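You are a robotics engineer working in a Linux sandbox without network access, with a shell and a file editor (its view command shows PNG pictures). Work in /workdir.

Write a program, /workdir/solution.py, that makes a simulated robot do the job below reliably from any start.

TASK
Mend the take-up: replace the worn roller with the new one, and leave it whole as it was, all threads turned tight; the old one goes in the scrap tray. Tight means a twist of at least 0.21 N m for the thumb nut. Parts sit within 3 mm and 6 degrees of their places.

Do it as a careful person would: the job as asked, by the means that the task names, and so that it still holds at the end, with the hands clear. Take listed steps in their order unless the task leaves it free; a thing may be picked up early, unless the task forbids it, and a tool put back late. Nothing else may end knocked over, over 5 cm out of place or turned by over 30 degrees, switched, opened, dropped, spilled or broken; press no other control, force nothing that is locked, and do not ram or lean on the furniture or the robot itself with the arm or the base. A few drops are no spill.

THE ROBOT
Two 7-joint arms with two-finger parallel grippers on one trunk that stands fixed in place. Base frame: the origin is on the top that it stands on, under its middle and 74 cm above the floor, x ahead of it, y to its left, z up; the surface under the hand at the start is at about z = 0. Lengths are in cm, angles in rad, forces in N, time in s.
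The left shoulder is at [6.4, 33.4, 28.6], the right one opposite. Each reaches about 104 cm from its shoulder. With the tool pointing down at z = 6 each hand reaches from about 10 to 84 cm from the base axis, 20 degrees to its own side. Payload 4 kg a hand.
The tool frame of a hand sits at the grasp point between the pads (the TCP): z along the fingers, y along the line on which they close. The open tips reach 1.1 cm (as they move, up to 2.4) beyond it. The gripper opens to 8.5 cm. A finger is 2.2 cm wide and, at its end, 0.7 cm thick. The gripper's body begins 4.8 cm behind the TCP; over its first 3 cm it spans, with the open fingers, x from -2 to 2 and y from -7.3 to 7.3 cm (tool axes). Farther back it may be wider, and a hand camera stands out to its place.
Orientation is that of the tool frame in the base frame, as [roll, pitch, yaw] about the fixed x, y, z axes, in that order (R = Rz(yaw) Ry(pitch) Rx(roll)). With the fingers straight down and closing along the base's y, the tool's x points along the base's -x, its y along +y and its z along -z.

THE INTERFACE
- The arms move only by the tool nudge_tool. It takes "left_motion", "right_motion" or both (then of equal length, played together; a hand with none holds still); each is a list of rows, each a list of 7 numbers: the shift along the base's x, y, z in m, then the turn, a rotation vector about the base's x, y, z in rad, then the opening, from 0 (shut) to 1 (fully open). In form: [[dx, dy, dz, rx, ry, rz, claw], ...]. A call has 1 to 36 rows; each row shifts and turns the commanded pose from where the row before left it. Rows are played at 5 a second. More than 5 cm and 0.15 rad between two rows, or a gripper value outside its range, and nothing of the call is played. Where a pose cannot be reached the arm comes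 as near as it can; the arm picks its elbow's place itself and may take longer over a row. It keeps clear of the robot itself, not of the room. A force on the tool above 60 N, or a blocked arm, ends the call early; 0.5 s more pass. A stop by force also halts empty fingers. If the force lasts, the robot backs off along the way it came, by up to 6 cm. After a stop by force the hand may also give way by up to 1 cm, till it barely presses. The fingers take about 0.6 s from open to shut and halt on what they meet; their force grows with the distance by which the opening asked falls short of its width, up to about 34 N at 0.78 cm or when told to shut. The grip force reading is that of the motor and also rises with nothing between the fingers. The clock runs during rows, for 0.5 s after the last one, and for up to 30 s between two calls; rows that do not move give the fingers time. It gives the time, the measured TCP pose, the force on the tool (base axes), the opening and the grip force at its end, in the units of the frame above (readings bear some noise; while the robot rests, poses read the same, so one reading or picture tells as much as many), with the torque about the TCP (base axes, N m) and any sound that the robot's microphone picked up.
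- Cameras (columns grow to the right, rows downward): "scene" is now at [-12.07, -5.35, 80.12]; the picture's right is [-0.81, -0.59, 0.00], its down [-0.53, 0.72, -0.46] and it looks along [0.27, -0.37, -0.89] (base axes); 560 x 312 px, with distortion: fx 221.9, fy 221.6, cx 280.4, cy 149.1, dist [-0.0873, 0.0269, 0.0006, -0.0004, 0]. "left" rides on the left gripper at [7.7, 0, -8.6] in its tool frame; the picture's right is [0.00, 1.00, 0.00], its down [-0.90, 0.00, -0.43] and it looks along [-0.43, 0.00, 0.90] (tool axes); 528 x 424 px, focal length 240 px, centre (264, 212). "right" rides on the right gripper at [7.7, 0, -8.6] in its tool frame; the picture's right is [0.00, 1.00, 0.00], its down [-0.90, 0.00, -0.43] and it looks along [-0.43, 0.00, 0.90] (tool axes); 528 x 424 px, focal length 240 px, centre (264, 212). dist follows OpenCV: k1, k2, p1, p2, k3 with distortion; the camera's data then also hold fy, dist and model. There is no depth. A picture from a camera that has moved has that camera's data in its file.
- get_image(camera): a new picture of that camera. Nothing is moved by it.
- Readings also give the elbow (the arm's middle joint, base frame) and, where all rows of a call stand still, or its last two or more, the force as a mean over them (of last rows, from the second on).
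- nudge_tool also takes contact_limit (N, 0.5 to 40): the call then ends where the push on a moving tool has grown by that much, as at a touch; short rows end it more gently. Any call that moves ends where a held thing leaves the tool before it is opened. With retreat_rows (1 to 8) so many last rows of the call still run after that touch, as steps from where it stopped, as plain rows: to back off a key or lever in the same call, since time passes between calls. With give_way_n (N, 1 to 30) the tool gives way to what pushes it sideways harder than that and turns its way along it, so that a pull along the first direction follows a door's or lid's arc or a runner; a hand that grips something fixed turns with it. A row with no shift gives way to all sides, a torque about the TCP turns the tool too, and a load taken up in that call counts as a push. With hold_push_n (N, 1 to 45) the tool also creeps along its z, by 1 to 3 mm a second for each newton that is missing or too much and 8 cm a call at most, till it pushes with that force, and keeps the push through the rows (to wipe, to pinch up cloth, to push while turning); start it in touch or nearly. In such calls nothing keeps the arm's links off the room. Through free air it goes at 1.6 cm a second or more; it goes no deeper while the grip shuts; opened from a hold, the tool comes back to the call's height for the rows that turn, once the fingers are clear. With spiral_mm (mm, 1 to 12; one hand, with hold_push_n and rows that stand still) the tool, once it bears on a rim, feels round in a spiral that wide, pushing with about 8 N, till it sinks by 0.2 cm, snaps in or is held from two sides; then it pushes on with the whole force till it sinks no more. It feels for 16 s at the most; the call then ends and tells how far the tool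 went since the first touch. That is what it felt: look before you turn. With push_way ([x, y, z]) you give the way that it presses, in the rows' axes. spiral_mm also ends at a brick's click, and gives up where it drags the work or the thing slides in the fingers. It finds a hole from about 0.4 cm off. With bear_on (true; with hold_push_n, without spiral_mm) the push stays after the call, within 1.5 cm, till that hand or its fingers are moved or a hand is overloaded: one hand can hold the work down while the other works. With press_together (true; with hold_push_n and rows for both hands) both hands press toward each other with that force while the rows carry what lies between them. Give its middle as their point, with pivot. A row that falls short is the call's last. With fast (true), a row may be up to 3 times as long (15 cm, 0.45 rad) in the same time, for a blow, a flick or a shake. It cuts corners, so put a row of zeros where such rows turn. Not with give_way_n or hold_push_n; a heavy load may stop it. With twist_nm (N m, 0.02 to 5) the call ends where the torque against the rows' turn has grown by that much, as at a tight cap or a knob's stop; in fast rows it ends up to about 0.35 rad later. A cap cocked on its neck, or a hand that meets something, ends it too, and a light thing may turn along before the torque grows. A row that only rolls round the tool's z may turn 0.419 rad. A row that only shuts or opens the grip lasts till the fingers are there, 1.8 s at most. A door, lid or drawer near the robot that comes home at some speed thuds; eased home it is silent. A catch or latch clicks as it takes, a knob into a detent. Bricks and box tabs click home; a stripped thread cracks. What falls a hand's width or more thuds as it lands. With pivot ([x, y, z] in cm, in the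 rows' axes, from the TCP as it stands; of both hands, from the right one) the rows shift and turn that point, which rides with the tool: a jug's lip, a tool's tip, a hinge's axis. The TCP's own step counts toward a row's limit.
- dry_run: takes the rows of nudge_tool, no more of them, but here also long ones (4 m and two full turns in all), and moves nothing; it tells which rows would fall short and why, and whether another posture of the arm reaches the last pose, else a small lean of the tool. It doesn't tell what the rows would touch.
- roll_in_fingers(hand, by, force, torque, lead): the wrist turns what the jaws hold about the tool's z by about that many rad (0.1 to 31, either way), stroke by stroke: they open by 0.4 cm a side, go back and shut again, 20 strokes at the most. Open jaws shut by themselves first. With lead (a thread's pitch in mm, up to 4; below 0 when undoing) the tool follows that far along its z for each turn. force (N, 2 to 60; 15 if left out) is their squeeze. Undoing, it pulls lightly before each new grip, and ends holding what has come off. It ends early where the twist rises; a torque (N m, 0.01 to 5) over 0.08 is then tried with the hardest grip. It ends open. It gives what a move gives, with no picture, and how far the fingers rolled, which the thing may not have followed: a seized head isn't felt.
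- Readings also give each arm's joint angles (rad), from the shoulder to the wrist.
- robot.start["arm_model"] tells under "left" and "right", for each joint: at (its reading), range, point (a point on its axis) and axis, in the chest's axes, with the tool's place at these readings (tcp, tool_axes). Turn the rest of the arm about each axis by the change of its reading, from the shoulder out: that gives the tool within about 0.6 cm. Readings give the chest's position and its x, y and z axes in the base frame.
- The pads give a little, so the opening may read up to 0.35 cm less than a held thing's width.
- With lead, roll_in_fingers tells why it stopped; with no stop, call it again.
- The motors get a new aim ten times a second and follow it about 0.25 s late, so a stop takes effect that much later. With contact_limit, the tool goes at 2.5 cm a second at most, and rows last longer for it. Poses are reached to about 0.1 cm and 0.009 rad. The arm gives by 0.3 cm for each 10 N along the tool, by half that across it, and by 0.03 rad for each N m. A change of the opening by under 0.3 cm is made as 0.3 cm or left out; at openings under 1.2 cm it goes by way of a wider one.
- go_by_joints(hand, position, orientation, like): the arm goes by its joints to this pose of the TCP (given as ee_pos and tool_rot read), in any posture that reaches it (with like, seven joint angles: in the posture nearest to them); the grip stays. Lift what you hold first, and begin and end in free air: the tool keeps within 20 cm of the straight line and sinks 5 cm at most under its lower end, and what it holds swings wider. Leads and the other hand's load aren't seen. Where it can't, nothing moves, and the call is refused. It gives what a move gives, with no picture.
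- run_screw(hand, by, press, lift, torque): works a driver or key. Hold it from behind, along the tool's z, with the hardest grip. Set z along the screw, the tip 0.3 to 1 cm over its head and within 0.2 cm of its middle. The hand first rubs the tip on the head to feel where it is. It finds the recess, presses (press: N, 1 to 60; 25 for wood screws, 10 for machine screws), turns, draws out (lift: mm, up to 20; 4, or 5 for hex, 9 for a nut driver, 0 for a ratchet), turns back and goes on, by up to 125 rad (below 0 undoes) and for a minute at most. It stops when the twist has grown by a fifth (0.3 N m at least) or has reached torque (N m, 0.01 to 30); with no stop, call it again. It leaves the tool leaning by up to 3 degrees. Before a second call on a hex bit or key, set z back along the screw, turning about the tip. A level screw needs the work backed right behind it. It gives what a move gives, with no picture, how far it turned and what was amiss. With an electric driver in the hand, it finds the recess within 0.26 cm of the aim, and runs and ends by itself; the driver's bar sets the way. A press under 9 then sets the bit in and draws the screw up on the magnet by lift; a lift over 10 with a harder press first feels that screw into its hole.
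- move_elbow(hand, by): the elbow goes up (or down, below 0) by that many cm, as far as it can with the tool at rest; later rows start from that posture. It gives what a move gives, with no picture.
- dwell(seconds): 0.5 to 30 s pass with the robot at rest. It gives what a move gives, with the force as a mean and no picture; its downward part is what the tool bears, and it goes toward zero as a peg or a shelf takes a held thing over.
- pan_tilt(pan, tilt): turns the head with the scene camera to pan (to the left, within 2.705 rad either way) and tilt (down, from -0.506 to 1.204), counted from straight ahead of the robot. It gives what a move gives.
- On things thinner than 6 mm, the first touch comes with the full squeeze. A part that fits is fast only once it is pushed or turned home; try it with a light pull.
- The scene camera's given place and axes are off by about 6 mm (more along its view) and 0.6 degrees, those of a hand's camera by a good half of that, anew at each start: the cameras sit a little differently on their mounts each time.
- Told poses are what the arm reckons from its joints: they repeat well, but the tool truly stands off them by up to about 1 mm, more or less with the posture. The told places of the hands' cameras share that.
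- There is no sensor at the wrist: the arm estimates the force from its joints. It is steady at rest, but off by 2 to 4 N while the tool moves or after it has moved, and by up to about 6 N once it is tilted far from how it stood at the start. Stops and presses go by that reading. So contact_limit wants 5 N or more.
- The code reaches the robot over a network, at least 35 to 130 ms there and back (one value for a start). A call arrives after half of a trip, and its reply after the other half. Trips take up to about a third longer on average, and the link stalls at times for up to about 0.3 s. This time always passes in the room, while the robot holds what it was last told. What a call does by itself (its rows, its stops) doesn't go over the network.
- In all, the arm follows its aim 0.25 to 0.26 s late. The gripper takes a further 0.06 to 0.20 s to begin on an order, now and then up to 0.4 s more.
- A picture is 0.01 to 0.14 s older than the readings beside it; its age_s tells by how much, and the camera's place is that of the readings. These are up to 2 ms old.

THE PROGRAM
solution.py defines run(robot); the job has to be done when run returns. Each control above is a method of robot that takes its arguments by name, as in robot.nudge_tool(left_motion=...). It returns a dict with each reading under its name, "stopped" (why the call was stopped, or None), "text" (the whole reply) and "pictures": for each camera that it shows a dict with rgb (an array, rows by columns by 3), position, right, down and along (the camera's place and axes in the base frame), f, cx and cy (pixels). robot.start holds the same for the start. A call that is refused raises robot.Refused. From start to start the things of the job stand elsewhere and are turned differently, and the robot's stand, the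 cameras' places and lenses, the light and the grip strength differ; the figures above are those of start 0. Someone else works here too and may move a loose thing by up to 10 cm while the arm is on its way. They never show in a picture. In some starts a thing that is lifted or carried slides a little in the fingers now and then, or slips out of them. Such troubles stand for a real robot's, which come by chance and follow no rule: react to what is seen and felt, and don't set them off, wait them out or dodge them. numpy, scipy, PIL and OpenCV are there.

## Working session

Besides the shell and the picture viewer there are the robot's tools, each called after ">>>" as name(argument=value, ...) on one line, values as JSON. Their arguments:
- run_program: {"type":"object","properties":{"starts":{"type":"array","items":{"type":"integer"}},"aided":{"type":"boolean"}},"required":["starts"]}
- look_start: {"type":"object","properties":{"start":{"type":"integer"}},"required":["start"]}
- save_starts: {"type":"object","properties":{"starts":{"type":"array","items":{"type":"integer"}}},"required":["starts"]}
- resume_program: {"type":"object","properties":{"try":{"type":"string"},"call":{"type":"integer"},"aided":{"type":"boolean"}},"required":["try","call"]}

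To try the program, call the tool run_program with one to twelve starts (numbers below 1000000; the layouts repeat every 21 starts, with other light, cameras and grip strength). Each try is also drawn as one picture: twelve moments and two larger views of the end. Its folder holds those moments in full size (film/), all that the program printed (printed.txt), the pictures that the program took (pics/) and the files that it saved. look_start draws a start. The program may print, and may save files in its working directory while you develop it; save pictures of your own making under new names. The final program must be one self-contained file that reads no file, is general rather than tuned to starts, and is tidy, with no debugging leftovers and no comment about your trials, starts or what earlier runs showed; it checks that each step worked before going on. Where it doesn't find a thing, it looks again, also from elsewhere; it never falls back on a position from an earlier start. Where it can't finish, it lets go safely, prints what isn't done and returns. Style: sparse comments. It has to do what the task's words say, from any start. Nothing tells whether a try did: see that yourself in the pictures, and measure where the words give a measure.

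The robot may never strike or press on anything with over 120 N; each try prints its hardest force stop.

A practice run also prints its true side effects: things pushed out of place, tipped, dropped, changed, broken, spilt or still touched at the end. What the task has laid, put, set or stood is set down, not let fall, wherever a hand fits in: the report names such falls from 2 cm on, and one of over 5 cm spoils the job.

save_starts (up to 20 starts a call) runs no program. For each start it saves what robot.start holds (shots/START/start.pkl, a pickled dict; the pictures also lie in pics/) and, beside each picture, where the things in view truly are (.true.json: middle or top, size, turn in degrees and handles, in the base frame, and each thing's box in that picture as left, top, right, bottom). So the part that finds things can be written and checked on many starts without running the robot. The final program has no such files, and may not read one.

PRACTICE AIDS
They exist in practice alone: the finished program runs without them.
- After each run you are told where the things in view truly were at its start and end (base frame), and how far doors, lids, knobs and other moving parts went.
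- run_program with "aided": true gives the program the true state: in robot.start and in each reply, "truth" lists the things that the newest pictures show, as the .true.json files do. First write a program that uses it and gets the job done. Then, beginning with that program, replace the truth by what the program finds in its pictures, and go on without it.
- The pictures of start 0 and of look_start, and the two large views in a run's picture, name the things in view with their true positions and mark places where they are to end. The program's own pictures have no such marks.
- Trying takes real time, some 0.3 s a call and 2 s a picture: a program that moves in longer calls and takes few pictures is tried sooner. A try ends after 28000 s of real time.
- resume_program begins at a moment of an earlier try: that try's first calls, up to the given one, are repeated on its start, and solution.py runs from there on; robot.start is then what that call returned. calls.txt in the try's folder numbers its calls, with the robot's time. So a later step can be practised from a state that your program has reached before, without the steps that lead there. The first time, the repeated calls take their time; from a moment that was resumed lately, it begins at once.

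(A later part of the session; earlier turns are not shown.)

```bash
cd /workdir && cat src/c_vision.py
```

```text
# ---------------------------------------------------------------- seeing

# Lightness, red over green and green over blue (the bench top has 1, 0, 0), then their tolerances.
COLOURS = {"yellow": ((0.95, 0.24, 0.70), (0.70, 0.25, 0.42)),
           "green": ((0.55, -0.20, 0.05), (0.50, 0.13, 0.16)),
           "red": ((0.68, 1.05, -0.03), (0.70, 0.60, 0.30)),
           "blue": ((0.80, -0.58, -0.28), (0.80, 0.42, 0.26)),
           "dark": ((0.33, 0.02, -0.04), (0.33, 0.16, 0.20)),
           "brown": ((0.48, 0.27, 0.15), (0.40, 0.20, 0.16)),
           "ink": ((0.35, -0.10, 0.05), (0.35, 0.70, 0.60)),
           "bench": ((1.1, 0.0, 0.0), (0.75, 0.11, 0.11)),
           "cream": ((1.25, 0.04, 0.08), (0.80, 0.09, 0.055))}


def white_point(image):
    """The middling colour of the brighter, greyer pixels, narrowed down step by step."""
    pixels = image[::3, ::3].reshape(-1, 3)
    pixels, white = pixels[pixels.mean(1) >= np.percentile(pixels.mean(1), 40)], np.ones(3)
    for leeway in (0.8, 0.3, 0.25):
        plain = np.ptp(pixels / white, axis=1) < leeway * (pixels / white).mean(1)
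        white = np.median(pixels[plain], 0) if plain.any() else white
    return white


def colour_signs(rgb):
    """For each colour a map from -1 (not there) to 1.

    "Dark" is also grey with a sheen, if darker than its surroundings. "Shiny" is where the light changes fast.
    Both shiny and cream things may be washed out by glare.
    """
    smooth = cv2.GaussianBlur(rgb.astype(np.float32), (0, 0), 0.8) + 4
    r, g, b = (smooth / white_point(smooth)).transpose(2, 0, 1)
    light = (r + g + b) / 3
    tint = np.dstack([light, (r - g) / light, (g - b) / light])
    signs = {name: 3 - 3 * np.linalg.norm((tint - middle) / spread, axis=2)
             for name, (middle, spread) in COLOURS.items()}
    darker, lighter = (np.abs(light / cv2.morphologyEx(light, how, np.ones((55, 55))) - 1)
                       for how in (cv2.MORPH_CLOSE, cv2.MORPH_OPEN))
    greyish = 3 - 3 * np.linalg.norm((tint - COLOURS["dark"][0])[..., 1:], axis=2) / 0.12
    whitish = 3 - 3 * np.linalg.norm(tint[..., 1:], axis=2) / 0.15
    glare = np.min([lighter / 0.06 - 2, whitish, (smooth.mean(2) - 225) / 15], 0)
    sheen = cv2.morphologyEx(np.log(light), cv2.MORPH_GRADIENT, np.ones((7, 7))) / 0.1 - 2
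    signs["dark"] = np.maximum(signs["dark"], np.minimum(darker / 0.08 - 2.5, greyish))
    signs["cream"] = np.maximum(signs["cream"], glare)
    signs["shiny"] = np.minimum(np.maximum(sheen, glare), -signs["blue"])
    return {name: np.clip(sign, -1, 1).astype(np.float32) for name, sign in signs.items()}


def sample(image, uv, method=cv2.INTER_LINEAR):
    uv = uv.astype(np.float32)
    return cv2.remap(image, uv[..., 0], uv[..., 1], method, borderMode=cv2.BORDER_REPLICATE)


class Shot:
    """A picture freed of distortion. Screens are (shape, pose) pairs that may hide things in it."""

    STEP = 4

    def __init__(self, picture, screens, fix):
        self.f, self.centre = picture["f"], np.array([picture["cx"], picture["cy"]]) - 0.5
        rgb = np.asarray(picture["rgb"])
        if picture.get("dist") is not None:
            lens, ideal = (np.array([[self.f, 0, self.centre[0]], [0, fy, self.centre[1]], [0, 0, 1]])
                           for fy in (picture["fy"], self.f))
            rgb = cv2.undistort(rgb, lens, np.array(picture["dist"], float), None, ideal)
        axes = np.array([picture["right"], picture["down"], picture["along"]]).T
        self.told = pose(picture["position"], rotvec(axes))
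        self.camera = self.told @ fix
        self.size = np.array(rgb.shape[1::-1])
        self.tone = cv2.GaussianBlur(np.sqrt(rgb.astype(np.float32) / 255 + 0.02), (0, 0), 0.7)
        self.signs = colour_signs(rgb)
        self.grid = np.dstack(np.meshgrid(*[np.arange(0, n + self.STEP, self.STEP) for n in self.size]))
        self.robot = np.full(self.grid.shape[:2], np.inf)
        self.robot = cv2.erode(self.depths(screens), np.ones((3, 3)))

    def project(self, points, camera=None):
        p = carry(inv(self.camera if camera is None else camera), points)
        return p[..., :2] / np.maximum(p[..., 2:], 0.5) * self.f + self.centre, p[..., 2]

    def layers(self, shape, T):
        """The depth of each solid of a shape on the coarse grid of pixels."""
        rays = np.insert((self.grid.reshape(-1, 2) - self.centre) / self.f, 2, 1, axis=1)
        to_shape = inv(T) @ self.camera
        return shape.depth(to_shape[:3, 3], carry(to_shape, rays)).reshape(-1, *self.grid.shape[:2])

    def depths(self, screens):
        return np.min([self.robot] + [self.layers(*screen).min(0) for screen in screens], 0)

    def shows(self, uv, depth, nearest):
        inside = (depth > 2) & (uv > 4).all(-1) & (uv < self.size - 5).all(-1)
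        cell = np.rint(np.clip(uv, 0, self.size - 1) / self.STEP).astype(int)
        return inside & (depth < nearest[cell[..., 1], cell[..., 0]])

    def edges(self, shape, T, screens):
        """The shape's edge points that should show, their pixels and the normals there."""
        eye = self.camera[:3, 3]
        rows = shape.rows[facing(shape.rows, carry(inv(T), eye))]
        local, along = rows[:, :3], rows[:, 3:6]
        points = carry(T, local)
        uv, depth = self.project(points)
        tangent = self.project(carry(T, local + 0.01 * along))[0] - uv
        seen = self.shows(uv, depth, self.robot) & (np.linalg.norm(tangent, axis=1) * depth > 0.0025 * self.f)
        for other, place in [(shape, T), *screens]:
            shrink, slack = (0.03, 0.12) if other is shape else (-0.03, 0.25)
            first = other.depth(carry(inv(place), eye), carry(inv(place), points[seen]), shrink).min(0)
            seen[seen] = first > 1 - slack / depth[seen]
        return local[seen], uv[seen], unit(tangent[seen])[:, ::-1] * (-1, 1)

    def nearest_edges(self, uv, normals, reach):
        """How far along each normal the likeliest edge lies, and how strong it is."""
        steps = np.arange(-reach - 1, reach + 1.01, 0.5)
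        line = uv[:, None] + steps[:, None] * normals[:, None]
        sideways = normals[:, None, ::-1] * (1, -1)
        profile = sum(sample(self.tone, line + s * sideways, cv2.INTER_CUBIC) for s in (-1, 0, 1)) / 3
        slope = np.linalg.norm(profile[:, 2:] - profile[:, :-2], axis=2)
        before, here, after, steps = slope[:, :-2], slope[:, 1:-1], slope[:, 2:], steps[2:-2]
        strength = np.where((here >= before) & (here > after), np.minimum(here / 0.1, 1), 0)
        best = np.arange(len(uv)), (strength * np.exp(-0.5 * (steps / (0.6 * reach)) ** 2)).argmax(1)
        peak = 0.25 * (before - after)[best] / np.minimum((before - 2 * here + after)[best], -1e-6)
        return steps[best[1]] + np.clip(peak, -0.25, 0.25), strength[best]

    def likeness(self, shape, T, screens):
        """From 0 to 1: how well outline and colours bear out a shape at this pose."""
        _, uv, normals = self.edges(shape, T, screens)
        if len(uv) < min(0.1 * len(shape.rows), 60):
            return 0.0
        offset, strength = self.nearest_edges(uv, normals, 2)
        outline = (np.exp(-0.5 * offset ** 2) * np.minimum(strength / 0.25, 1)).mean()
        layers = self.layers(shape, T)
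        seen = self.shows(self.grid, layers.min(0), self.depths(screens))
        votes = [self.signs[c][v, u] for c, (u, v) in zip(shape.colours[layers.argmin(0)[seen]], self.grid[seen]) if c]
        return outline * min(1, 0.8 + 0.8 * np.mean(votes)) if votes else 0.0

    def candidates(self, thing, screens, around, radius, count=4):
        """Resting poses at which each colour of the thing shows in its place and not round it."""
        cell, reach = np.clip(thing.size / 40, 0.35, 1.0), radius + thing.size / 2 + 2
        steps = np.arange(-reach, reach, cell)
        places = np.dstack(np.meshgrid(around[0] + steps, around[1] + steps))
        nearest = self.depths(screens)

        @functools.lru_cache(None)
        def from_above(colour, height):
            uv, depth = self.project(np.insert(places, 2, height, axis=2))
            return sample(self.signs[colour], uv) * self.shows(uv, depth, nearest)

        def vote(colour, levels, yaw):
            total = 0.0
            for height, weights in levels.items():
                turn = cv2.getRotationMatrix2D((len(weights) // 2,) * 2, -np.degrees(yaw), 1)
                total += cv2.filter2D(from_above(colour, height), -1, cv2.warpAffine(weights, turn, weights.shape))
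            return total

        marks = top_view(thing.shape, thing.rest, cell)
        yaws = np.arange(0, thing.period, np.clip(4 * cell / thing.size, 0.1, 0.5))
        scores = np.array([sum(share * (1 + vote(colour, inside, yaw)) * (1 - vote(colour, around_it, yaw)) / 4
                               for colour, share, inside, around_it in marks) for yaw in yaws])
        score, turn = scores.max(0), yaws[scores.argmax(0)]
        peaks = (score == cv2.dilate(score, np.ones((5, 5)))) & (score > 0.33)
        peaks &= np.linalg.norm(places - around[:2], axis=2) < radius
        found = [(s, flat(*p, 0, a) @ thing.rest) for s, p, a in zip(score[peaks], places[peaks], turn[peaks])]
        return sorted(found, key=lambda f: -f[0])[:count]

    def edge_distances(self):
        """For each of eight directions, how far each pixel is from an edge that runs that way."""
        dx, dy = (cv2.Sobel(self.tone, -1, *order) for order in ((1, 0), (0, 1)))
        way = np.take_along_axis(np.arctan2(dx, -dy), np.hypot(dx, dy).argmax(2)[..., None], 2)[..., 0]
        lines = cv2.Canny(np.uint8(250 * self.tone), 22, 40, L2gradient=True) > 0
        return np.array([cv2.distanceTransform(np.uint8(~lines | (np.abs(wrap(way - a, np.pi)) > 0.33)), cv2.DIST_L2, 3)
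                         for a in np.arange(8) * np.pi / 8])

    def rough_likeness(self, part, poses, screens, colour, nearest, blur):
        """A quick likeness for many poses, less for those that float or sink in; `blur` is the leeway in cm."""
        rows = part.shape.sparse
        i, k = np.nonzero(facing(rows, carry(inv(poses), self.camera[None, :3, 3])[:, 0]))
        uv, depth = self.project(carry(poses, rows[:, :3])[i, k])
        du, dv = (self.project(carry(poses, rows[:, :3] + 0.05 * rows[:, 3:6])[i, k])[0] - uv).T
        seen = self.shows(uv, depth, nearest)
        u, v = np.rint(uv[seen]).astype(int).T
        distance = self.edge_distances[np.rint(np.arctan2(dv, du)[seen] * 8 / np.pi).astype(int) % 8, v, u]
        hits = np.exp(-distance / np.maximum(blur * self.f / depth[seen], 1))
        outline = np.bincount(i[seen], hits, len(poses)) / (np.bincount(i, 0.25 + 0.75 * seen, len(poses)) + 1e-9)
        uv, depth = self.project(carry(poses, part.flesh))
        colours = (1 + (sample(colour, uv) * self.shows(uv, depth, nearest)).mean(1)) / 2
        footing = heights(carry(poses, rows[:40, :3]), screens).min(1)
        return outline * colours * np.exp(-np.maximum(np.abs(footing - 0.25) - 0.55, 0) / 4)

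    def askew_candidates(self, part, screens, around, radius, rng):
        """Poses at any height and tilt that fit, found by trying many of each kind and bettering the best."""
        nearest = self.depths(screens) + 1.5
        colour = np.max([self.signs[c] for c in set(part.shape.colours) if c], 0)
        wild = rng.choice([0, 0.25, 1], (400, 1000, 1))
        places = np.r_[around[:2], 0] + rng.normal(0, 0.4 * radius, (400, 1000, 3)) * (1, 1, 0)
        places += UP * (part.rest[2, 3] + np.abs(rng.normal(0, 7 * wild)))
        uv, depth = self.project(places)
        likely = np.flatnonzero((sample(cv2.dilate(colour, np.ones((9, 9))), uv) > 0) & self.shows(uv, depth, nearest))
        for tumble in part.tumbles if len(likely) else []:
            seeds = rng.choice(likely, 4800)
            spin, tilt = UP * rng.uniform(-np.pi, np.pi, (4800, 1)), rng.normal(0, 0.8 * wild.flat[seeds], (3, 4800)).T
            poses = pose(places.reshape(-1, 3)[seeds], spin) @ pose(turn=tilt) @ tumble
            for count, blur in ((60, 0.7), (40, 0.6), (24, 0.45), (16, 0.3), (10, 0.2), (6, 0.15), (4, 0.1)):
                scores = self.rough_likeness(part, poses, screens, colour, nearest, blur).reshape(-1, 16)
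                top = np.argsort(-scores.max(1))[:count]
                best = poses[16 * top + scores[top].argmax(1)]
                poses, steps = np.repeat(best, 16, 0), blur * np.tile(np.linspace(0, 1, 16), count)[:, None]
                sight = unit(poses[:, :3, 3] - self.camera[:3, 3])
                poses[:, :3, 3] += rng.normal(0, 0.8 * steps * np.ones(3)) + rng.normal(0, 3 * steps) * sight
                poses = poses @ pose(turn=rng.normal(0, steps * part.looseness))
            yield from best


def top_view(shape, T, cell):
    """For each colour seen from above: its share, then its cells and those round it, by height."""
    half = int(np.linalg.norm(np.maximum(-shape.low, shape.high)[:2]) / cell) + 5
    steps = np.arange(-half, half + 1) * cell
    ground = corners(steps, steps, (0,))[:, [1, 0, 2]]
    heights = 1e4 * (1 - shape.depth(carry(inv(T), 1e4 * UP), carry(inv(T), ground)))
    top = np.maximum(heights.max(0), -1).reshape(len(steps), -1)
    colours = shape.colours[heights.argmax(0)].reshape(top.shape)
    patches = {str(c): np.where(colours == c, top, -1) for c in np.unique(colours[top >= 0]) if c}
    total = sum(np.sqrt((patch >= 0).sum()) for patch in patches.values())

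    def by_height(cells, height):
        level = np.round(height / (2 * cell)) * 2 * cell
        return {h: np.float32((cells & (level == h)) / cells.sum()) for h in np.unique(level[cells])}

    marks = []
    for colour, patch in patches.items():
        near, far = (cv2.dilate(patch, np.ones((n, n))) for n in (3, 7))
        marks.append((colour, np.sqrt((patch >= 0).sum()) / total,
                      by_height(patch >= 0, patch), by_height((far >= 0) & (near < 0), far)))
    return marks


def refine(shape, T, shots, screens, spread, reaches=(7, 4, 2.5, 2), axes=np.eye(4), camera_spread=(1e-5,) * 6):
    """Fit a shape's edges to pictures. Returns its pose and a correction of the camera's.

    The spreads say how far each may be off: shifts, then turns, the shape's along the given axes.
    """
    middle = pose(T[:3, 3], rotvec(axes))
    spreads, x = np.r_[spread, camera_spread], np.zeros(12)
    cameras = [shot.camera for shot in shots]

    def placed(x):
        return middle @ pose(x[:3], x[3:6]) @ inv(middle) @ T, pose(x[6:9], x[9:])

    for reach in reaches:
        matches, weights = [], []
        for shot, camera in zip(shots, cameras):
            view = copy.copy(shot)
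            view.camera = camera @ placed(x)[1]
            points, uv, normals = view.edges(shape, placed(x)[0], screens)
            if len(points):
                offset, strength = view.nearest_edges(uv, normals, reach)
                matches.append((shot, camera, points, uv + offset[:, None] * normals, normals))
                weights.append(strength)
        if not matches:
            break

        def misses(x):
            place, fix = placed(x)
            return np.concatenate([((shot.project(carry(place, points), camera @ fix)[0] - uv) * normals).sum(1)
                                   for shot, camera, points, uv, normals in matches])

        slopes = (np.stack([misses(x + 1e-5 * e) for e in np.eye(12)], 1) - misses(x)[:, None]) / 1e-5
        for _ in range(4):
            miss = misses(x)
            weighted = slopes.T * np.concatenate(weights) / (1 + (miss / (0.25 * reach)) ** 2) / 1.5
            x -= np.linalg.solve(weighted @ slopes + np.diag(spreads ** -2), weighted @ miss + x / spreads ** 2)
    return placed(x)
```

```bash
cd /workdir && cat src/d_arm.py
```

```text
# ---------------------------------------------------------------- moving an arm

FULL_OPENING = 8.5


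def to_state(T):
    """Place, turn about the vertical and lean: straight lines in these keep a load level."""
    R = T[:3, :3] @ DOWN
    x, y, z, w = Rotation.from_matrix(R).as_quat()
    yaw = wrap(2 * np.arctan2(z, w))
    return np.r_[T[:3, 3], yaw, rotvec(flat(0, 0, 0, -yaw)[:3, :3] @ R)[:2]]


def to_poses(states):
    T = np.tile(np.eye(4), (len(states), 1, 1))
    turn = Rotation.from_rotvec(states[:, 3:4] * UP)
    lean = Rotation.from_rotvec(np.c_[states[:, 4:], np.zeros(len(states))])
    T[:, :3, :3], T[:, :3, 3] = (turn * lean).as_matrix() @ DOWN, states[:, :3]
    return T


def between(a, b, step, turn):
    d = b - a
    angle = abs(d[3]) + np.linalg.norm(d[4:])
    count = int(np.ceil(max(np.linalg.norm(d[:3]) / step, angle / turn, 1e-6)))
    return a + d * np.linspace(0, 1, count + 1)[1:, None]


def apart(a, b):
    return np.linalg.norm((a - b) * (1, 1, 1, 7, 20, 20), axis=-1)


def arrives(states, goal):
    return len(states) > 0 and apart(states[-1], goal) < 1e-6


def search(start, ends, advance, rng):
    """Grow random trees from the start and from the ends until they meet."""
    trees = [[start]], [[end] for end in ends]

    def grow(tree, target):
        branch = tree[apart(np.array([branch[-1] for branch in tree]), target).argmin()]
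        states = advance(branch[-1], target)
        if len(states) > 1 or arrives(states, target):
            tree.append(branch + [states[-1 if arrives(states, target) else -2]])
            return tree[-1]
        return None

    for i in range(500):
        tree, other = trees[i % 2], trees[1 - i % 2]
        target = tree[rng.integers(len(tree))][-1] + rng.normal(0, (9, 9, 7, 1.0, 0.12, 0.12))
        target[2], target[4:] = min(target[2] + 4, 48), target[4:] * rng.uniform(0.3, 1)
        first = grow(tree, target)
        second = first and grow(other, first[-1])
        if second and arrives(second, first[-1]):
            return (first + second[-2::-1])[::1 - 2 * (i % 2)]
    return None


def shortened(path, advance):
    short, i = [path[0]], 0
    while i < len(path) - 1:
        i = next((k for k in range(len(path) - 1, i + 1, -1) if arrives(advance(path[i], path[k]), path[k])), i + 1)
        short.append(path[i])
    return short


class Arm:
    def __init__(self, cell, side):
        self.cell, self.side = cell, side
        self.model = model = {key: np.array(value) for key, value in cell.robot.start["arm_model"][side].items()}
        joints = model["point"]
        self.shoulder = np.array([*joints[0, :2], joints[1, 2]]) + cell.reading["chest position"]
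        self.upper, self.fore, self.wrist = np.linalg.norm(
            np.diff([joints[1], joints[3], joints[5], model["tcp"]], axis=0), axis=1)
        self.sense = round(model["axis"][0][2])
        self.column = Shape([rod(2, (0, self.shoulder[2] + 4), 6.4, at=self.shoulder * (1, 1, 0), drawn=False)])
        self.claw = float(np.clip(self.width / FULL_OPENING, 0, 1))
        self.load, self.failed = None, []
        self.camera_fix = np.eye(4)
        self.start = self.rest = self.tool

    def read(self, name):
        return np.array(self.cell.reading[f"{self.side}_{name}"], float)

    @property
    def tool(self):
        return pose(self.read("ee_pos"), Rotation.from_euler("xyz", self.read("tool_rot")).as_rotvec())

    where = tool

    @property
    def width(self):
        return float(self.read("gripper_width"))

    def body(self, at_rest=False):
        T = self.rest if at_rest else self.tool
        elbow = self.posture(T[None])[0][0] if at_rest else self.read("elbow")
        wrist = carry(T, -self.wrist * UP)
        return Shape([limb(self.shoulder, elbow, 5.8), limb(elbow, wrist, 5.5),
                      limb(wrist, carry(T, -11 * UP), 5.0), limb(*carry(T, corners((0,), (-3.5, 3.5), (-3,))), 4.5),
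                      limb(*carry(T, corners((3, 7.6), (0,), (-9.8,))), 2.0)])

    # ---- what the arm can do, reckoned for its elbow-up posture

    def posture(self, T):
        """Elbow, wrist and the slack (about cm) to the nearest joint limit, for each pose."""
        x, z = T[:, :3, 0], T[:, :3, 2]
        wrist = T[:, :3, 3] - self.wrist * z
        span = np.linalg.norm(wrist - self.shoulder, axis=1)
        along = unit(wrist - self.shoulder)
        side = unit(np.cross(UP, along))
        foot = np.clip((span ** 2 + self.upper ** 2 - self.fore ** 2) / (2 * span), -self.upper, self.upper)
        elbow = (self.shoulder + along * foot[:, None]
                 + np.cross(along, side) * np.sqrt(self.upper ** 2 - foot ** 2)[:, None])
        fore = unit(wrist - elbow)
        hinge = unit(np.cross(fore, z))
        bend = np.arccos(np.clip((fore * z).sum(1), -1, 1))
        roll = np.arctan2((x * hinge).sum(1), (x * np.cross(z, hinge)).sum(1))
        swing = np.arctan2(along[:, 1], along[:, 0]) * np.sign(self.shoulder[1])
        slack = np.min([span - 25.2, self.upper + self.fore - 1.2 - span, 20 * (1.95 - bend), 20 * (bend - 0.2),
                        20 * (2.9 - np.abs(roll)), 20 * (2.9 - swing), 40 * (swing + 1.95),
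                        20 * (hinge * side).sum(1), np.linalg.norm((wrist - self.shoulder)[:, :2], axis=1) - 15], 0)
        return elbow, wrist, slack

    def clearance(self, T, obstacles, width, load=None, table=True):
        """The least distance (up to 5) from hand, forearm and load to anything, for each pose."""
        balls = hand_balls(width)
        if load is not None:
            balls = np.vstack([balls, np.c_[load, np.zeros(len(load))]])
        points = carry(T, balls[:, :3])
        elbow, wrist, _ = self.posture(T)
        forearm = wrist[:, None] + (elbow - wrist)[:, None] * np.linspace(0.2, 1, 5)[:, None]
        points, radii = np.concatenate([points, forearm], 1), np.r_[balls[:, 3], [5.0] * 5]
        least = np.minimum((points[..., 2] - radii).min(1), 5) if table else np.full(len(T), 5.0)
        for shape, place in obstacles:
            least = np.minimum(least, (shape.distance(carry(inv(place), points), radii + 5) - radii).min(1))
        return least

    def elbows(self, poses):
        """Where the elbow wanders as the tool goes through these poses and the joints turn as little as they can."""
        angles, elbows = self.read("joint angles") - self.model["at"], []
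        for goal in np.repeat(poses, 2, 0):
            T, points, axes = pose(self.cell.reading["chest position"]), [], []
            for point, axis, angle in zip(self.model["point"], self.model["axis"], angles):
                points.append(carry(T, point))
                axes.append(T[:3, :3] @ axis)
                T = T @ pose(point, axis * angle) @ pose(-point)
            T = T @ pose(self.model["tcp"], rotvec(self.model["tool_axes"].T))
            slopes = np.c_[np.cross(axes, T[:3, 3] - points), axes].T
            angles += np.linalg.pinv(slopes) @ np.r_[(goal - T)[:3, 3], rotvec(goal @ inv(T))]
            elbows.append(points[3])
        return np.array(elbows[1::2])

    def own_load(self):
        return None if self.load is None else carry(self.load.T, self.load.bulk)

    # ---- playing rows

    def rows(self, poses, claw=None):
        """Rows through these poses from the first on, without piling up rounding errors."""
        poses = np.array(poses)
        shifts = np.diff((poses[:, :3, 3] - poses[0, :3, 3]).round(2), axis=0) / 100
        turns = rotvec(poses[1:, :3, :3] @ poses[:-1, :3, :3].transpose(0, 2, 1))
        return np.c_[shifts, turns, np.full(len(shifts), self.claw if claw is None else claw)].tolist()

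    def still(self, count=1):
        return [[0.0] * 6 + [self.claw]] * count

    def closing(self, width):
        return [[0.0] * 6 + [float(np.clip(width / FULL_OPENING, 0, 1))]]

    def turning(self, angle, rise=0.0, claw=0.0):
        count = int(abs(angle) / 0.4) + 1
        heights = np.diff(np.linspace(0, rise, count + 1).round(2)) / 100
        return [[0, 0, z, 0, 0, angle / count, claw] for z in heights]

    def play(self, rows, **options):
        """True if all rows were played."""
        for i in range(0, len(rows), 36):
            reply = self.cell.call("nudge_tool", **{f"{self.side}_motion": rows[i:i + 36]}, **options)
            self.claw = rows[i:i + 36][-1][6]
            if self.load and (self.width < self.load.width - 1 or "left the tool" in (reply["stopped"] or "")):
                raise Setback(f"the {self.let_go().name} slipped out of the fingers")
            if reply["stopped"] or "out of reach" in reply["text"]:
                return False
        return True

    def let_go(self):
        part, self.load = self.load, None
        part.put(part.where)
        return part

    def set_opening(self, width):
        self.play(self.closing(width))

    def line(self, goal, step=2.0, start=None):
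        a, b = to_state(self.tool if start is None else start), to_state(goal)
        b[3] = a[3] + wrap(b[3] - a[3])
        return self.rows(to_poses(np.vstack([a, between(a, b, step, 0.12)])))

    def slide(self, goal, step=2.0, **options):
        return self.play(self.line(goal, step), **options)

    def settle(self, goal, within=0.04, arm=2.0):
        """Work the tool onto a pose; `arm` is how far from the TCP the error counts."""
        for _ in range(6):
            T = self.tool
            off = np.linalg.norm((goal[:3, 3] - T[:3, 3]) * (1, 1, 0.3))
            if off < within and arm * np.linalg.norm(rotvec(inv(T) @ goal)) < within:
                return
            self.play(self.line(goal, 1.0) + self.still())

    def raise_elbow(self):
        if np.linalg.norm(self.read("elbow") - self.posture(self.tool[None])[0]) > 4:
            with contextlib.suppress(self.cell.robot.Refused):
                self.cell.call("move_elbow", hand=self.side, by=20)

    def follow(self, poses):
        """Go through poses, and put the elbow up again wherever it would wander far; False if stopped."""
        while True:
            up = self.posture(poses)[0]
            off = np.linalg.norm(self.elbows(poses) - up, axis=1)
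            allowed = np.maximum(np.minimum(distances(up, self.cell.wall, 30) / 2, 14), off[0] + 3)
            count = max(np.cumprod(off < allowed).sum(), 2)
            if not self.play(self.rows(poses[:count])):
                return False
            if count >= len(poses):
                return True
            poses = poses[count - 1:]
            self.raise_elbow()

    # ---- routes

    def routes(self, goal):
        """Clear routes to a pose as lists of states: over the top if that will do, else found by search."""
        a, b = to_state(self.tool), to_state(goal)
        obstacles, load = self.cell.obstacles(self), self.own_load()
        width = max(self.width, self.claw * FULL_OPENING)

        def measure(states):
            T = to_poses(states)
            return np.stack([self.clearance(T, obstacles, width, load), self.posture(T)[2]])

        def advance(p, q):
            """The states from p toward q as far as they keep the margin, which narrows at the ends."""
            states = between(p, q, 1.5, 0.1)
            away = np.linalg.norm(states[:, None, :3] - np.stack([a, b])[:, :3], axis=2)
            narrowed = at_ends - 0.2 + np.where(at_ends < 0, 0.3, 0.1) * away
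            allowed = np.minimum([[margin], [0.0]], narrowed.min(2))
            return states[np.cumprod((measure(states) >= allowed).all(0)) > 0]

        at_ends = measure(np.stack([a, b]))[:, None]
        if at_ends[..., 1].min() < -0.4:
            return
        ends = [b + 2 * np.pi * turns * np.eye(6)[3] for turns in (-1, 0, 1)]
        ends = sorted((end for end in ends if abs(end[3] - a[3]) < 2.6 * np.pi), key=lambda end: apart(a, end))
        for margin in (2.0, 1.0, 0.4):
            for rise, end in itertools.product((0, 4, 8, 14, 22), ends):
                z = max(a[2], b[2]) + rise
                path = [a, np.r_[a[:2], z, a[3:]], np.r_[end[:2], z, end[3:]], end]
                if z < 50 and all(arrives(advance(p, q), q) for p, q in zip(path, path[1:])):
                    yield shortened(path, advance)
                    break
            for _ in range(2):
                path = search(a, ends, advance, self.cell.rng)
                if path is None:
                    break
                yield shortened(path, advance)

    def reaches(self, states):
        """Ask the robot whether the arm can go through these states."""
        fine = [states[:1]] + [between(p, q, 15, 0.7) for p, q in zip(states, states[1:])]
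        rows = self.rows(to_poses(np.vstack(fine)))
        try:
            return "every row is in reach" in self.cell.robot.dry_run(**{f"{self.side}_motion": rows})["text"]
        except self.cell.robot.Refused:
            return False

    def travel(self, goal, then=()):
        for path in itertools.islice(self.routes(goal), 6):
            check = np.array([path[-1], *map(to_state, then)])
            check[:, 3] = np.unwrap(check[:, 3])
            if not self.reaches([*path[:-1], *check]):
                continue
            states = [path[0]]
            for p, q in zip(path, path[1:]):
                leg = between(p, q, 3.0 if self.load else 4.0, 0.14)
                before = leg[-2] if len(leg) > 1 else p
                states += [*leg[:-1], 0.3 * before + 0.7 * q, q, q]
            if not self.follow(to_poses(np.array(states))) and gap(self.tool, goal) > 1:
                self.failed += 3 * [*then, goal][:1]
                raise Setback(f"the {self.side} arm was stopped on its way")
            return True
        return False

    def bearing(self):
        """The direction from the shoulder to the wrist, and whether the shoulder has wound itself away from it."""
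        x, y, _ = carry(self.tool, -self.wrist * UP) - self.shoulder
        return np.arctan2(y, x), abs(self.sense * self.read("joint angles")[0] - np.arctan2(y, x)) > 1.3

    def untwist(self):
        """If the shoulder has wound itself up, swing it back high in the air; True if that was done."""
        now, wound = self.bearing()
        if not wound:
            return False
        bearings = now + np.array([0, -0.4, 0.4, -0.8, 0.8, -1.2, 1.2])
        for reach, bearing, outward in itertools.product((40, 45, 32, 52), bearings, (0, 1)):
            x, y = self.shoulder[:2] + reach * np.array([np.cos(bearing), np.sin(bearing)])
            spot = tool_pose((x, y, 40), bearing if outward else heading(self.tool))
            room, off_robot = (self.clearance(spot[None], things, FULL_OPENING)[0]
                               for things in (self.cell.wall + self.cell.placed(self.load), self.cell.obstacles(self)))
            if room > 4.5 and off_robot > 2 and self.travel(spot):
                with contextlib.suppress(self.cell.robot.Refused):
                    self.cell.call("go_by_joints", hand=self.side, position=self.read("ee_pos").tolist(),
                                   orientation=self.read("tool_rot").tolist(),
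                                   like=[self.sense * float(bearing), 0.3, 0, 1.25, 0, 1.6, 0])
                if not self.bearing()[1]:
                    return True
        return False

    def go(self, goal, then=()):
        """Go to a pose round all obstacles; False unless it and those in `then` are in reach."""
        if self.travel(goal, then) or (self.untwist() and self.travel(goal, then)):
            return True
        self.failed += [*then, goal][:1]
        return False

    def retire(self):
        """Go to the rest pose and put the elbow up; False if there is no way there."""
        self.untwist()
        if gap(self.tool, self.rest) > 3 and not self.go(self.rest):
            return False
        self.raise_elbow()
        return True
```

```bash
cd /workdir && cat src/e_cell.py
```

```text
# ---------------------------------------------------------------- knowing where things are

# How far a pose may be from where it is expected: shifts, then turns.
ON_BENCH = np.array([0.6, 0.6, 0.1, 0.004, 0.004, 0.06])
IN_FRAME = np.array([0.15, 0.15, 0.3, 0.03, 0.03, 0.03])
IN_TRAY = np.array([0.6, 0.6, 0.3, 0.02, 0.02, 0.06])
IN_HAND = np.array([0.35, 0.1, 0.3, 0.03, 0.08, 0.02])
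CAMERA = np.array([7.7, 0, -8.6])  # in the tool frame
CAMERA_MOUNT = np.array([0.35, 0.35, 0.5, 0.008, 0.008, 0.008])
FAINT, LIKELY, FAIR, GOOD, SURE = 0.33, 0.5, 0.62, 0.72, 0.8
AHEAD, RANGE = np.array([22.0, 0.0, 0.0]), 62  # where things are looked for
GROUND = np.insert(np.dstack(np.meshgrid(*[np.arange(-80.0, 81)] * 2)), 2, 0, axis=2)


def look_up(chart, points):
    """What a chart of the ground holds at these points."""
    column, row = np.moveaxis(np.clip(np.rint(points - GROUND[0, 0]).astype(int), 0, len(GROUND) - 1), -1, 0)[:2]
    return chart[row, column]


def best(*finds):
    return max(finds, key=lambda find: find[0])


class Cell:
    """The robot, the things round it, and the looking that keeps track of them."""

    def __init__(self, robot):
        self.robot, self.reading = robot, robot.start
        self.arms = [Arm(self, "left"), Arm(self, "right")]
        self.fixtures = [(shape, np.eye(4)) for shape in [mast_shape()] + [arm.column for arm in self.arms]]
        self.wall = []
        self.frame, self.tray = Thing("take-up", frame_shape()), Thing("scrap tray", tray_shape())
        self.leaflet = Thing("leaflet", leaflet_shape(), period=2 * np.pi)
        self.worn, self.new = roller("worn roller", "brown", 3.7), roller("new roller", "blue", 3.7)
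        self.steel, self.bar = roller("steel roller", "shiny", 7.9), bridge_bar()
        self.nuts = [thumb_nut("first thumb nut", -1), thumb_nut("second thumb nut", 1)]
        self.parts = [self.new, self.worn, self.steel, self.bar, *self.nuts]
        self.things = [self.leaflet, self.frame, self.tray, *self.parts]
        for part in self.parts[1:]:
            part.T, part.holder = part.seat, self.frame
        self.bench_votes = np.zeros(GROUND.shape[:2], np.float32)
        self.rng = np.random.default_rng(0)

    def call(self, control, **arguments):
        self.reading = getattr(self.robot, control)(**arguments)
        return self.reading

    def other(self, arm):
        return self.arms[arm is self.arms[0]]

    def placed(self, *skip):
        """Shape and pose of each thing whose place is known."""
        return [(t.shape, t.where) for t in self.things if t.known and t not in skip]

    def obstacles(self, arm, *skip, at_rest=False):
        return self.fixtures + self.wall + [(self.other(arm).body(at_rest), np.eye(4))] + self.placed(arm.load, *skip)

    def model(self, thing):
        """What to look for: the take-up goes with the parts that are in it."""
        if thing is not self.frame:
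            return thing
        members = [(part.shape, part.T) for part in self.parts if part.holder is thing]
        return Thing(thing.name, joined([(thing.shape, np.eye(4))] + members))

    def screens(self, thing):
        inside = [part for part in self.parts if part.holder is thing]
        return self.placed(thing, *inside)

    # ---- pictures

    def develop(self, picture, arm):
        hands = [(gripper_shape(round(a.width, 1)), a.tool) if a is arm else (a.body(), np.eye(4)) for a in self.arms]
        return Shot(picture, self.fixtures + hands, arm.camera_fix if arm else np.eye(4))

    def shoot(self, arm=None):
        self.call("dwell", seconds=0.5)
        camera = arm.side if arm else "scene"
        return self.develop(self.robot.get_image(camera=camera)["pictures"][camera], arm)

    def glance(self, point):
        """A picture from the head, turned toward a point."""
        x, y, z = np.r_[point[:2], 0] - self.robot.start["pictures"]["scene"]["position"]
        self.call("pan_tilt", pan=float(np.clip(np.arctan2(y, x), -2.7, 2.7)),
                  tilt=float(min(np.arctan2(-z, np.hypot(x, y)), 1.2)))
        return self.shoot()

    def views(self, arm, point, distance):
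        """Clear tool poses, one for each heading, that show a point well above the fingers."""
        yaws = np.arange(0, 2 * np.pi, np.pi / 8)
        options = list(itertools.product((0, -0.25, 0.25, -0.5), (0.15, -0.1, 0.4), yaws))
        T = np.array([tool_pose(point, yaw, pitch) @ pose((ahead * distance - 4, 0, -distance))
                      for pitch, ahead, yaw in options])
        obstacles = self.obstacles(arm, at_rest=True)
        good = (arm.posture(T)[2] > 1) & (arm.clearance(T, obstacles, FULL_OPENING) > 2.5)
        views = {}
        for (*_, yaw), tool in zip(itertools.compress(options, good), T[good]):
            eye = carry(tool, CAMERA)
            sights = (shape.depth(carry(inv(at), eye), carry(inv(at), point[None])) for shape, at in obstacles)
            if all(sight.min() > 0.8 for sight in sights):
                views.setdefault(yaw, tool)
        return list(views.values())

    def take_turn(self, arm):
        """Make room for an arm by sending the other one to its rest."""
        other = self.other(arm)
        if not (other.retire() or (arm.retire() and other.retire())):
            raise Setback(f"the {other.side} arm cannot get out of the way")

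    def look_at(self, point, distance):
        """A picture of a point from whichever hand can get a view of it, from farther off if need be."""
        arms = sorted(self.arms, key=lambda a: gap(a.tool, pose(point)) + 30 * (gap(a.tool, a.rest) < 3))
        for farther, arm in itertools.product((0, 6, 14), arms):
            views = self.views(arm, point, distance + farther)
            views.sort(key=lambda T: abs(np.linalg.norm(rotvec(inv(arm.tool) @ T)) - 0.9) + self.rng.uniform(0, 1))
            if views:
                self.take_turn(arm)
                if any(arm.go(view) for view in views[:4]):
                    return self.shoot(arm)
        return None

    def map_bench(self, shots):
        for shot in shots:
            uv, depth = shot.project(GROUND)
            seen = shot.shows(uv, depth, cv2.erode(shot.depths(self.placed()), np.ones((3, 3))))
            self.bench_votes += np.minimum(sample(shot.signs["bench"], uv), 0.6) * seen

    def bench_margins(self):
        """How far each place is from the end of what was seen as bench or lies between things on it."""
        feet = np.vstack([carry(T, shape.corners) for shape, T in self.fixtures + self.placed()])
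        sides = ConvexHull(feet[feet[:, 2] < 1, :2]).equations
        between_things = (GROUND[..., :2] @ sides[:, :2].T + sides[:, 2]).max(-1) < 1
        bench = np.uint8(between_things | (cv2.medianBlur(self.bench_votes, 5) > 0.2))
        pieces = cv2.connectedComponents(cv2.morphologyEx(bench, cv2.MORPH_OPEN, np.ones((7, 7))))[1]
        return cv2.distanceTransform(np.uint8(pieces == np.median(pieces[between_things])), cv2.DIST_L2, 5)

    # ---- finding things

    def fit(self, thing, guess, shot, screens, spread, axes=np.eye(4), tries=5):
        """The likeness and pose of the best fit from a guess and from poses round it."""
        found, middle = (0.0, guess), pose(guess[:3, 3], rotvec(axes))
        for i in range(tries):
            off = self.rng.normal(0, spread) * (i > 0)
            for start in middle @ pose(off[:3], off[3:]) @ inv(middle) @ guess @ thing.spins:
                T = refine(thing.shape, start, [shot], screens, spread, axes=axes)[0]
                found = best(found, (shot.likeness(thing.shape, T, screens), T))
            if found[0] > SURE:
                break
        return found

    def possible(self, thing, T):
        """True if a thing at this pose rests on something and is not inside anything."""
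        skin, core = (carry(T, size * thing.shape.sparse[:, :3]) for size in (1, 0.4))
        screens, twins = self.screens(thing), [nut for nut in self.nuts if thing in self.nuts and nut is not thing]
        return (all(np.linalg.norm((T - twin.where)[:2, 3]) > 2 for twin in twins)
                and heights(skin, self.placed(thing, self.leaflet)).min() < 0.9
                and (heights(skin, screens) < -0.5).mean() < 0.06
                and (heights(core, screens + self.fixtures) < 0).mean() < 0.3)

    def fit_loose(self, thing, guess, shot, askew, tries=5):
        """The likeness and pose of a thing that nothing holds, lying flat or askew."""
        model, screens = self.model(thing), self.screens(thing)
        if askew:
            spread = np.r_[0.5, 0.5, 0.5, 0.3 * thing.looseness]
            likeness, T = self.fit(model, guess, shot, screens, spread, guess, tries)
        else:
            likeness, T = self.fit(model, thing.resting(guess), shot, screens, ON_BENCH, tries=tries)
        T = thing.upright(T) if askew else thing.resting(T)
        return (likeness - 0.07 * askew) * (thing not in self.parts or self.possible(thing, T)), T

    def match(self, thing, shot):
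        """The likeness and pose of a thing near where it is thought to be."""
        if thing.holder is self.frame:
            return self.at_home(thing, shot)
        if thing.holder is None:
            found = self.fit_loose(thing, thing.T, shot, False)
            if thing in self.parts and (thing.askew or found[0] < SURE):
                found = best(found, self.fit_loose(thing, thing.T, shot, True))
            if thing in self.nuts and found[0] < GOOD:
                likeness, T = self.fit_loose(thing, found[1] @ pose(turn=(np.pi, 0, 0)), shot, False)
                found = best(found, (likeness - 0.05, T))
            return found
        fit = functools.partial(self.fit, thing, thing.where, shot, self.placed(thing), axes=thing.holder.where)
        found = fit(IN_TRAY if thing.holder is self.tray else IN_HAND)
        if found[0] < SURE:
            likeness, T = fit(np.r_[0.15 * thing.size, 3 * IN_HAND[1:]], tries=16)
            return best(found, (likeness - 0.05, T))
        return found

    def at_home(self, part, shot):
        """The likeness and pose of a part in its place in the take-up."""
        home = part.where if part.holder is self.frame else self.frame.T @ part.slot
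        likeness, T = self.fit(part, home, shot, self.placed(part), IN_FRAME, self.frame.T)
        return likeness * (gap(T, home) < 0.6 and T[2, 2] > np.cos(0.1)), T

    def track(self, thing, shot, least=LIKELY):
        """Bring a thing's pose up to date; False if the picture does not show it near there."""
        likeness, T = self.match(thing, shot)
        if thing in self.nuts:  # its turn about its own axis is of no account
            T = pose(T[:3, 3], onto(thing.where[:3, 2], T[:3, 2])) @ pose(turn=rotvec(thing.where))
        if likeness > least and thing.holder is not self.frame:
            thing.put(T, thing.holder)
        return likeness > least

    def still_there(self, thing, shot):
        before = thing.where
        return self.track(thing, shot) and gap(before, thing.where) < 1.5 and before[:3, 2] @ thing.where[:3, 2] > 0.7

    def adopt(self, thing, T):
        if thing.known and thing.period == np.pi and T[:3, 0] @ thing.where[:3, 0] < 0:
            T = T @ flat(0, 0, 0, np.pi)
        thing.put(T)
        if thing in self.parts and self.tray.known:
            if (np.abs(carry(inv(self.tray.T) @ T, thing.bulk)) < self.tray.shape.high + (0, 0, 2.5)).all():
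                thing.put(T, self.tray)

    def spot(self, thing, shots, around, radius):
        """Search pictures for a thing that stands on the bench."""
        model, finds = self.model(thing), [(0, None)]
        for shot in shots:
            for score, guess in shot.candidates(model, self.screens(thing), around, radius):
                likeness, T = self.fit_loose(thing, guess, shot, False, 3)
                finds.append((likeness * (likeness > LIKELY) * (0.5 + 0.5 * score), T))
                if likeness > SURE:
                    break
        score, T = best(*finds)
        if score > 0:
            self.adopt(thing, T)
        return score > 0

    def sweep(self, thing, shots, hands=True):
        """New pictures, with their aims, of wherever a thing could be hidden from these and from each other."""
        focus = next((t.where[:3, 3] for t in (thing, self.frame) if t.known), AHEAD)
        unseen = GROUND[::4, ::4].reshape(-1, 3) + 2 * UP
        unseen = unseen[np.linalg.norm(unseen - AHEAD, axis=1) < RANGE]
        unseen = unseen[distances(unseen, self.fixtures + self.wall + self.screens(thing)) > 1]
        for attempt in range(30):
            for shot in shots:
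                uv, depth = shot.project(unseen)
                nearest = cv2.erode(shot.depths(self.screens(thing)), np.ones((5, 5)))
                unseen = unseen[~(shot.shows(uv, depth, nearest) & (thing.size * shot.f > 18 * depth))]
            if attempt == 2:
                yield from ((self.glance(point), point) for point in np.insert(ring(35, 4), 2, 0, axis=1))
            if not len(unseen):
                return
            near = np.linalg.norm(unseen[:, None] - unseen, axis=2) < 10
            point = unseen[(np.log(near.sum(1)) - np.linalg.norm(unseen - focus, axis=1) / 6).argmax()]
            unseen = unseen[np.linalg.norm(unseen - point, axis=1) > 5]
            shot = self.look_at(point, 18 + thing.size) if hands else self.glance(point)
            shots = [shot] if shot else []
            yield from ((shot, point) for shot in shots)

    def find(self, thing, shots, hands=True):
        """Search these pictures for a thing that stands on the bench, then look round for it."""
        area = (thing.where[:3, 3], 30) if thing.known else (AHEAD, RANGE)
        if not self.spot(thing, shots, *area):
            if not any(self.spot(thing, [shot], *area) for shot, _ in self.sweep(thing, shots, hands)):
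                raise Trouble(f"the {thing.name} is nowhere to be seen")

    def traces(self, part, shot, around, radius):
        """Likenesses and poses at which a picture may show a lost part, the best first."""
        screens = self.screens(part)
        finds = [best((0.6 * score, guess), self.fit_loose(part, guess, shot, False, 3))
                 for score, guess in shot.candidates(part, screens, around, radius)]
        if gap(shot.camera, pose(around)) < 55:
            finds += [best(*[self.fit_loose(part, part.upright(guess), shot, askew, 1) for askew in (False, True)])
                      for guess in shot.askew_candidates(part, screens, around, radius, self.rng)]
        self.map_bench([shot])
        bench = cv2.dilate(self.bench_margins(), np.ones((int(part.size) + 5,) * 2))
        finds = [(likeness - 0.15 * (look_up(bench, T[:3, 3]) == 0), T) for likeness, T in finds
                 if np.linalg.norm((T[:3, 3] - around)[:2]) < radius and gap(T, pose(AHEAD)) < RANGE]
        return sorted(finds, key=lambda find: -find[0])

    def confirm(self, part, likeness, T):
        """Take closer looks at a trace of a part; True if two pictures show it lying the same way."""
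        for _ in range(4):
            shot, before, last = self.look_at(T[:3, 3], 10 + part.size), likeness, T
            finds = self.traces(part, shot, T[:3, 3], 6) if shot else []
            likeness, T = best((0, None), *finds)
            likeness -= 0.15 * any(rival > likeness - 0.05 and gap(T, at) > part.size / 2 for rival, at in finds)
            if likeness < LIKELY:
                break
            if min(likeness, before) > FAIR and likeness + before > 2 * GOOD:
                if gap(T, last) < 2 and ((T @ part.rolls)[:, :3, 2] @ last[:3, 2]).max() > 0.85:
                    self.adopt(part, T)
                    return True
        return False

    def back_home(self, part, shot):
        """True if a close look shows a lost part in its place in the take-up."""
        likeness = self.at_home(part, shot)[0]
        if likeness > LIKELY and gap(shot.camera, self.frame.T) > 40:
            shot = self.look_at(carry(self.frame.T, part.seat[:3, 3]), 16)
            likeness = self.at_home(part, shot)[0] if shot else 0
        if likeness > GOOD and part.holder is not self.frame:
            part.T, part.holder = part.slot, self.frame
        return likeness > LIKELY and part.holder is self.frame

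    def hunt(self, part, first):
        """Find a part that has slipped or been moved, wherever and however it lies."""
        tried = []
        for shot, point in itertools.chain([(first, part.where[:3, 3])], self.sweep(part, [first])):
            if self.back_home(part, shot):
                return
            for likeness, T in self.traces(part, shot, point, max(30, 0.6 * gap(shot.camera, pose(point)))):
                if likeness > FAINT + 0.25 * sum(gap(T, other) < 4 for other in tried):
                    tried.append(T)
                    if self.confirm(part, likeness, T):
                        return
                    if len(tried) % 3 == 0:
                        break
        raise Trouble(f"the {part.name} is nowhere to be seen")

    def calibrate(self, arm, thing):
        """Learn how a hand's camera sits on its mount from views round a thing; True if they agree."""
        shape, shots, yaws, places = self.model(thing).shape, [], [], []
        self.take_turn(arm)
        for _ in range(4):
            views = self.views(arm, carry(thing.T, (shape.low + shape.high) / 2), 15)
            views = [T for T in views if all(abs(wrap(heading(T) - yaw)) > 1.1 for yaw in yaws)]
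            views.sort(key=lambda T: 9 * (1 + T[2, 2]) + 0.2 * abs(wrap(heading(T) - heading(arm.tool))))
            if not any(arm.go(view) for view in views[:4]):
                break
            shots.append(self.shoot(arm))
            if not self.spot(thing, shots[-1:], thing.T[:3, 3], 4):
                self.find(thing, shots[-1:])
                return False
            yaws.append(heading(arm.tool))
            places.append(thing.T[:3, 3])
        if len(shots) < 2:
            return False
        screens, guess = self.screens(thing), pose(np.mean(places, 0), rotvec(thing.T))
        T, fix = refine(shape, guess, shots, screens, (1, 1, 0.03, 0.001, 0.001, 0.1),
                        (12, 9, 9, 6, 6, 4, 3, 2, 2), camera_spread=CAMERA_MOUNT)
        for shot in shots:
            shot.camera = shot.camera @ fix
        if min(shot.likeness(shape, T, screens) for shot in shots) < FAIR:
            return False
        thing.T, arm.camera_fix = T, arm.camera_fix @ fix
        for other in (self.leaflet, self.new):
            self.track(other, max(shots, key=lambda s: len(s.edges(other.shape, other.T, self.screens(other))[0])))
        self.map_bench(shots)
        return True

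    def survey(self):
        pictures = self.robot.start["pictures"]
        shots = [self.develop(pictures["scene"], None)] + [self.develop(pictures[a.side], a) for a in self.arms]
        self.find(self.leaflet, shots, hands=False)
        self.assume_wall()
        self.find(self.frame, shots, hands=False)
        for arm in self.arms:
            arm.rest = self.resting_pose(arm)
        self.find(self.tray, shots)
        self.find(self.new, shots)
        if abs(wrap(heading(self.new.T) - heading(self.frame.T))) > np.pi / 2:
            self.new.T = self.new.T @ flat(0, 0, 0, np.pi)
        self.map_bench(shots)

    def assume_wall(self, part=None, spare=0):
        """Take nothing for free behind the leaflet but where the hands started, and `spare` cm behind a part."""
        def depth(T, points):
            return carry(inv(self.leaflet.T) @ T, points)[:, 1]

        back, top = self.leaflet.shape.high[1:]
        balls = hand_balls(FULL_OPENING)
        low = max(back - 2, depth(part.where, part.bulk).max() + spare if spare else 0)
        high = max([back, low] + [(depth(arm.start, balls[:, :3]) + balls[:, 3]).max() + 1 for arm in self.arms])
        self.wall = [(Shape([box((-150, 150), (low, 90), (0, top - 2), drawn=False),
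                             box((-150, 150), (high, 90), (0, 150), drawn=False)]), self.leaflet.T)]

    def resting_pose(self, arm):
        """A pose high up near the arm's start, well clear of the take-up and of the other arm."""
        start = arm.start
        steps = np.arange(-24, 25, 4)
        T = np.array([tool_pose((x, y, 38), yaw) for x in start[0, 3] + steps for y in start[1, 3] + steps
                      for yaw in np.arange(0, 2 * np.pi, np.pi / 6)])
        room = np.minimum(arm.posture(T)[2], arm.clearance(T, self.obstacles(arm), FULL_OPENING))
        away = np.linalg.norm(T[:, :2, 3] - self.frame.T[:2, 3], axis=1)
        way = np.linalg.norm(T[:, :3, 3] - start[:3, 3], axis=1)
        outward = (T[:, :2, 0] * unit(T[:, :2, 3] - arm.shoulder[:2])).sum(1)
        return T[(5 * np.minimum(room, 4) + 0.2 * np.minimum(away, 60) - 0.1 * way + outward).argmax()]
```

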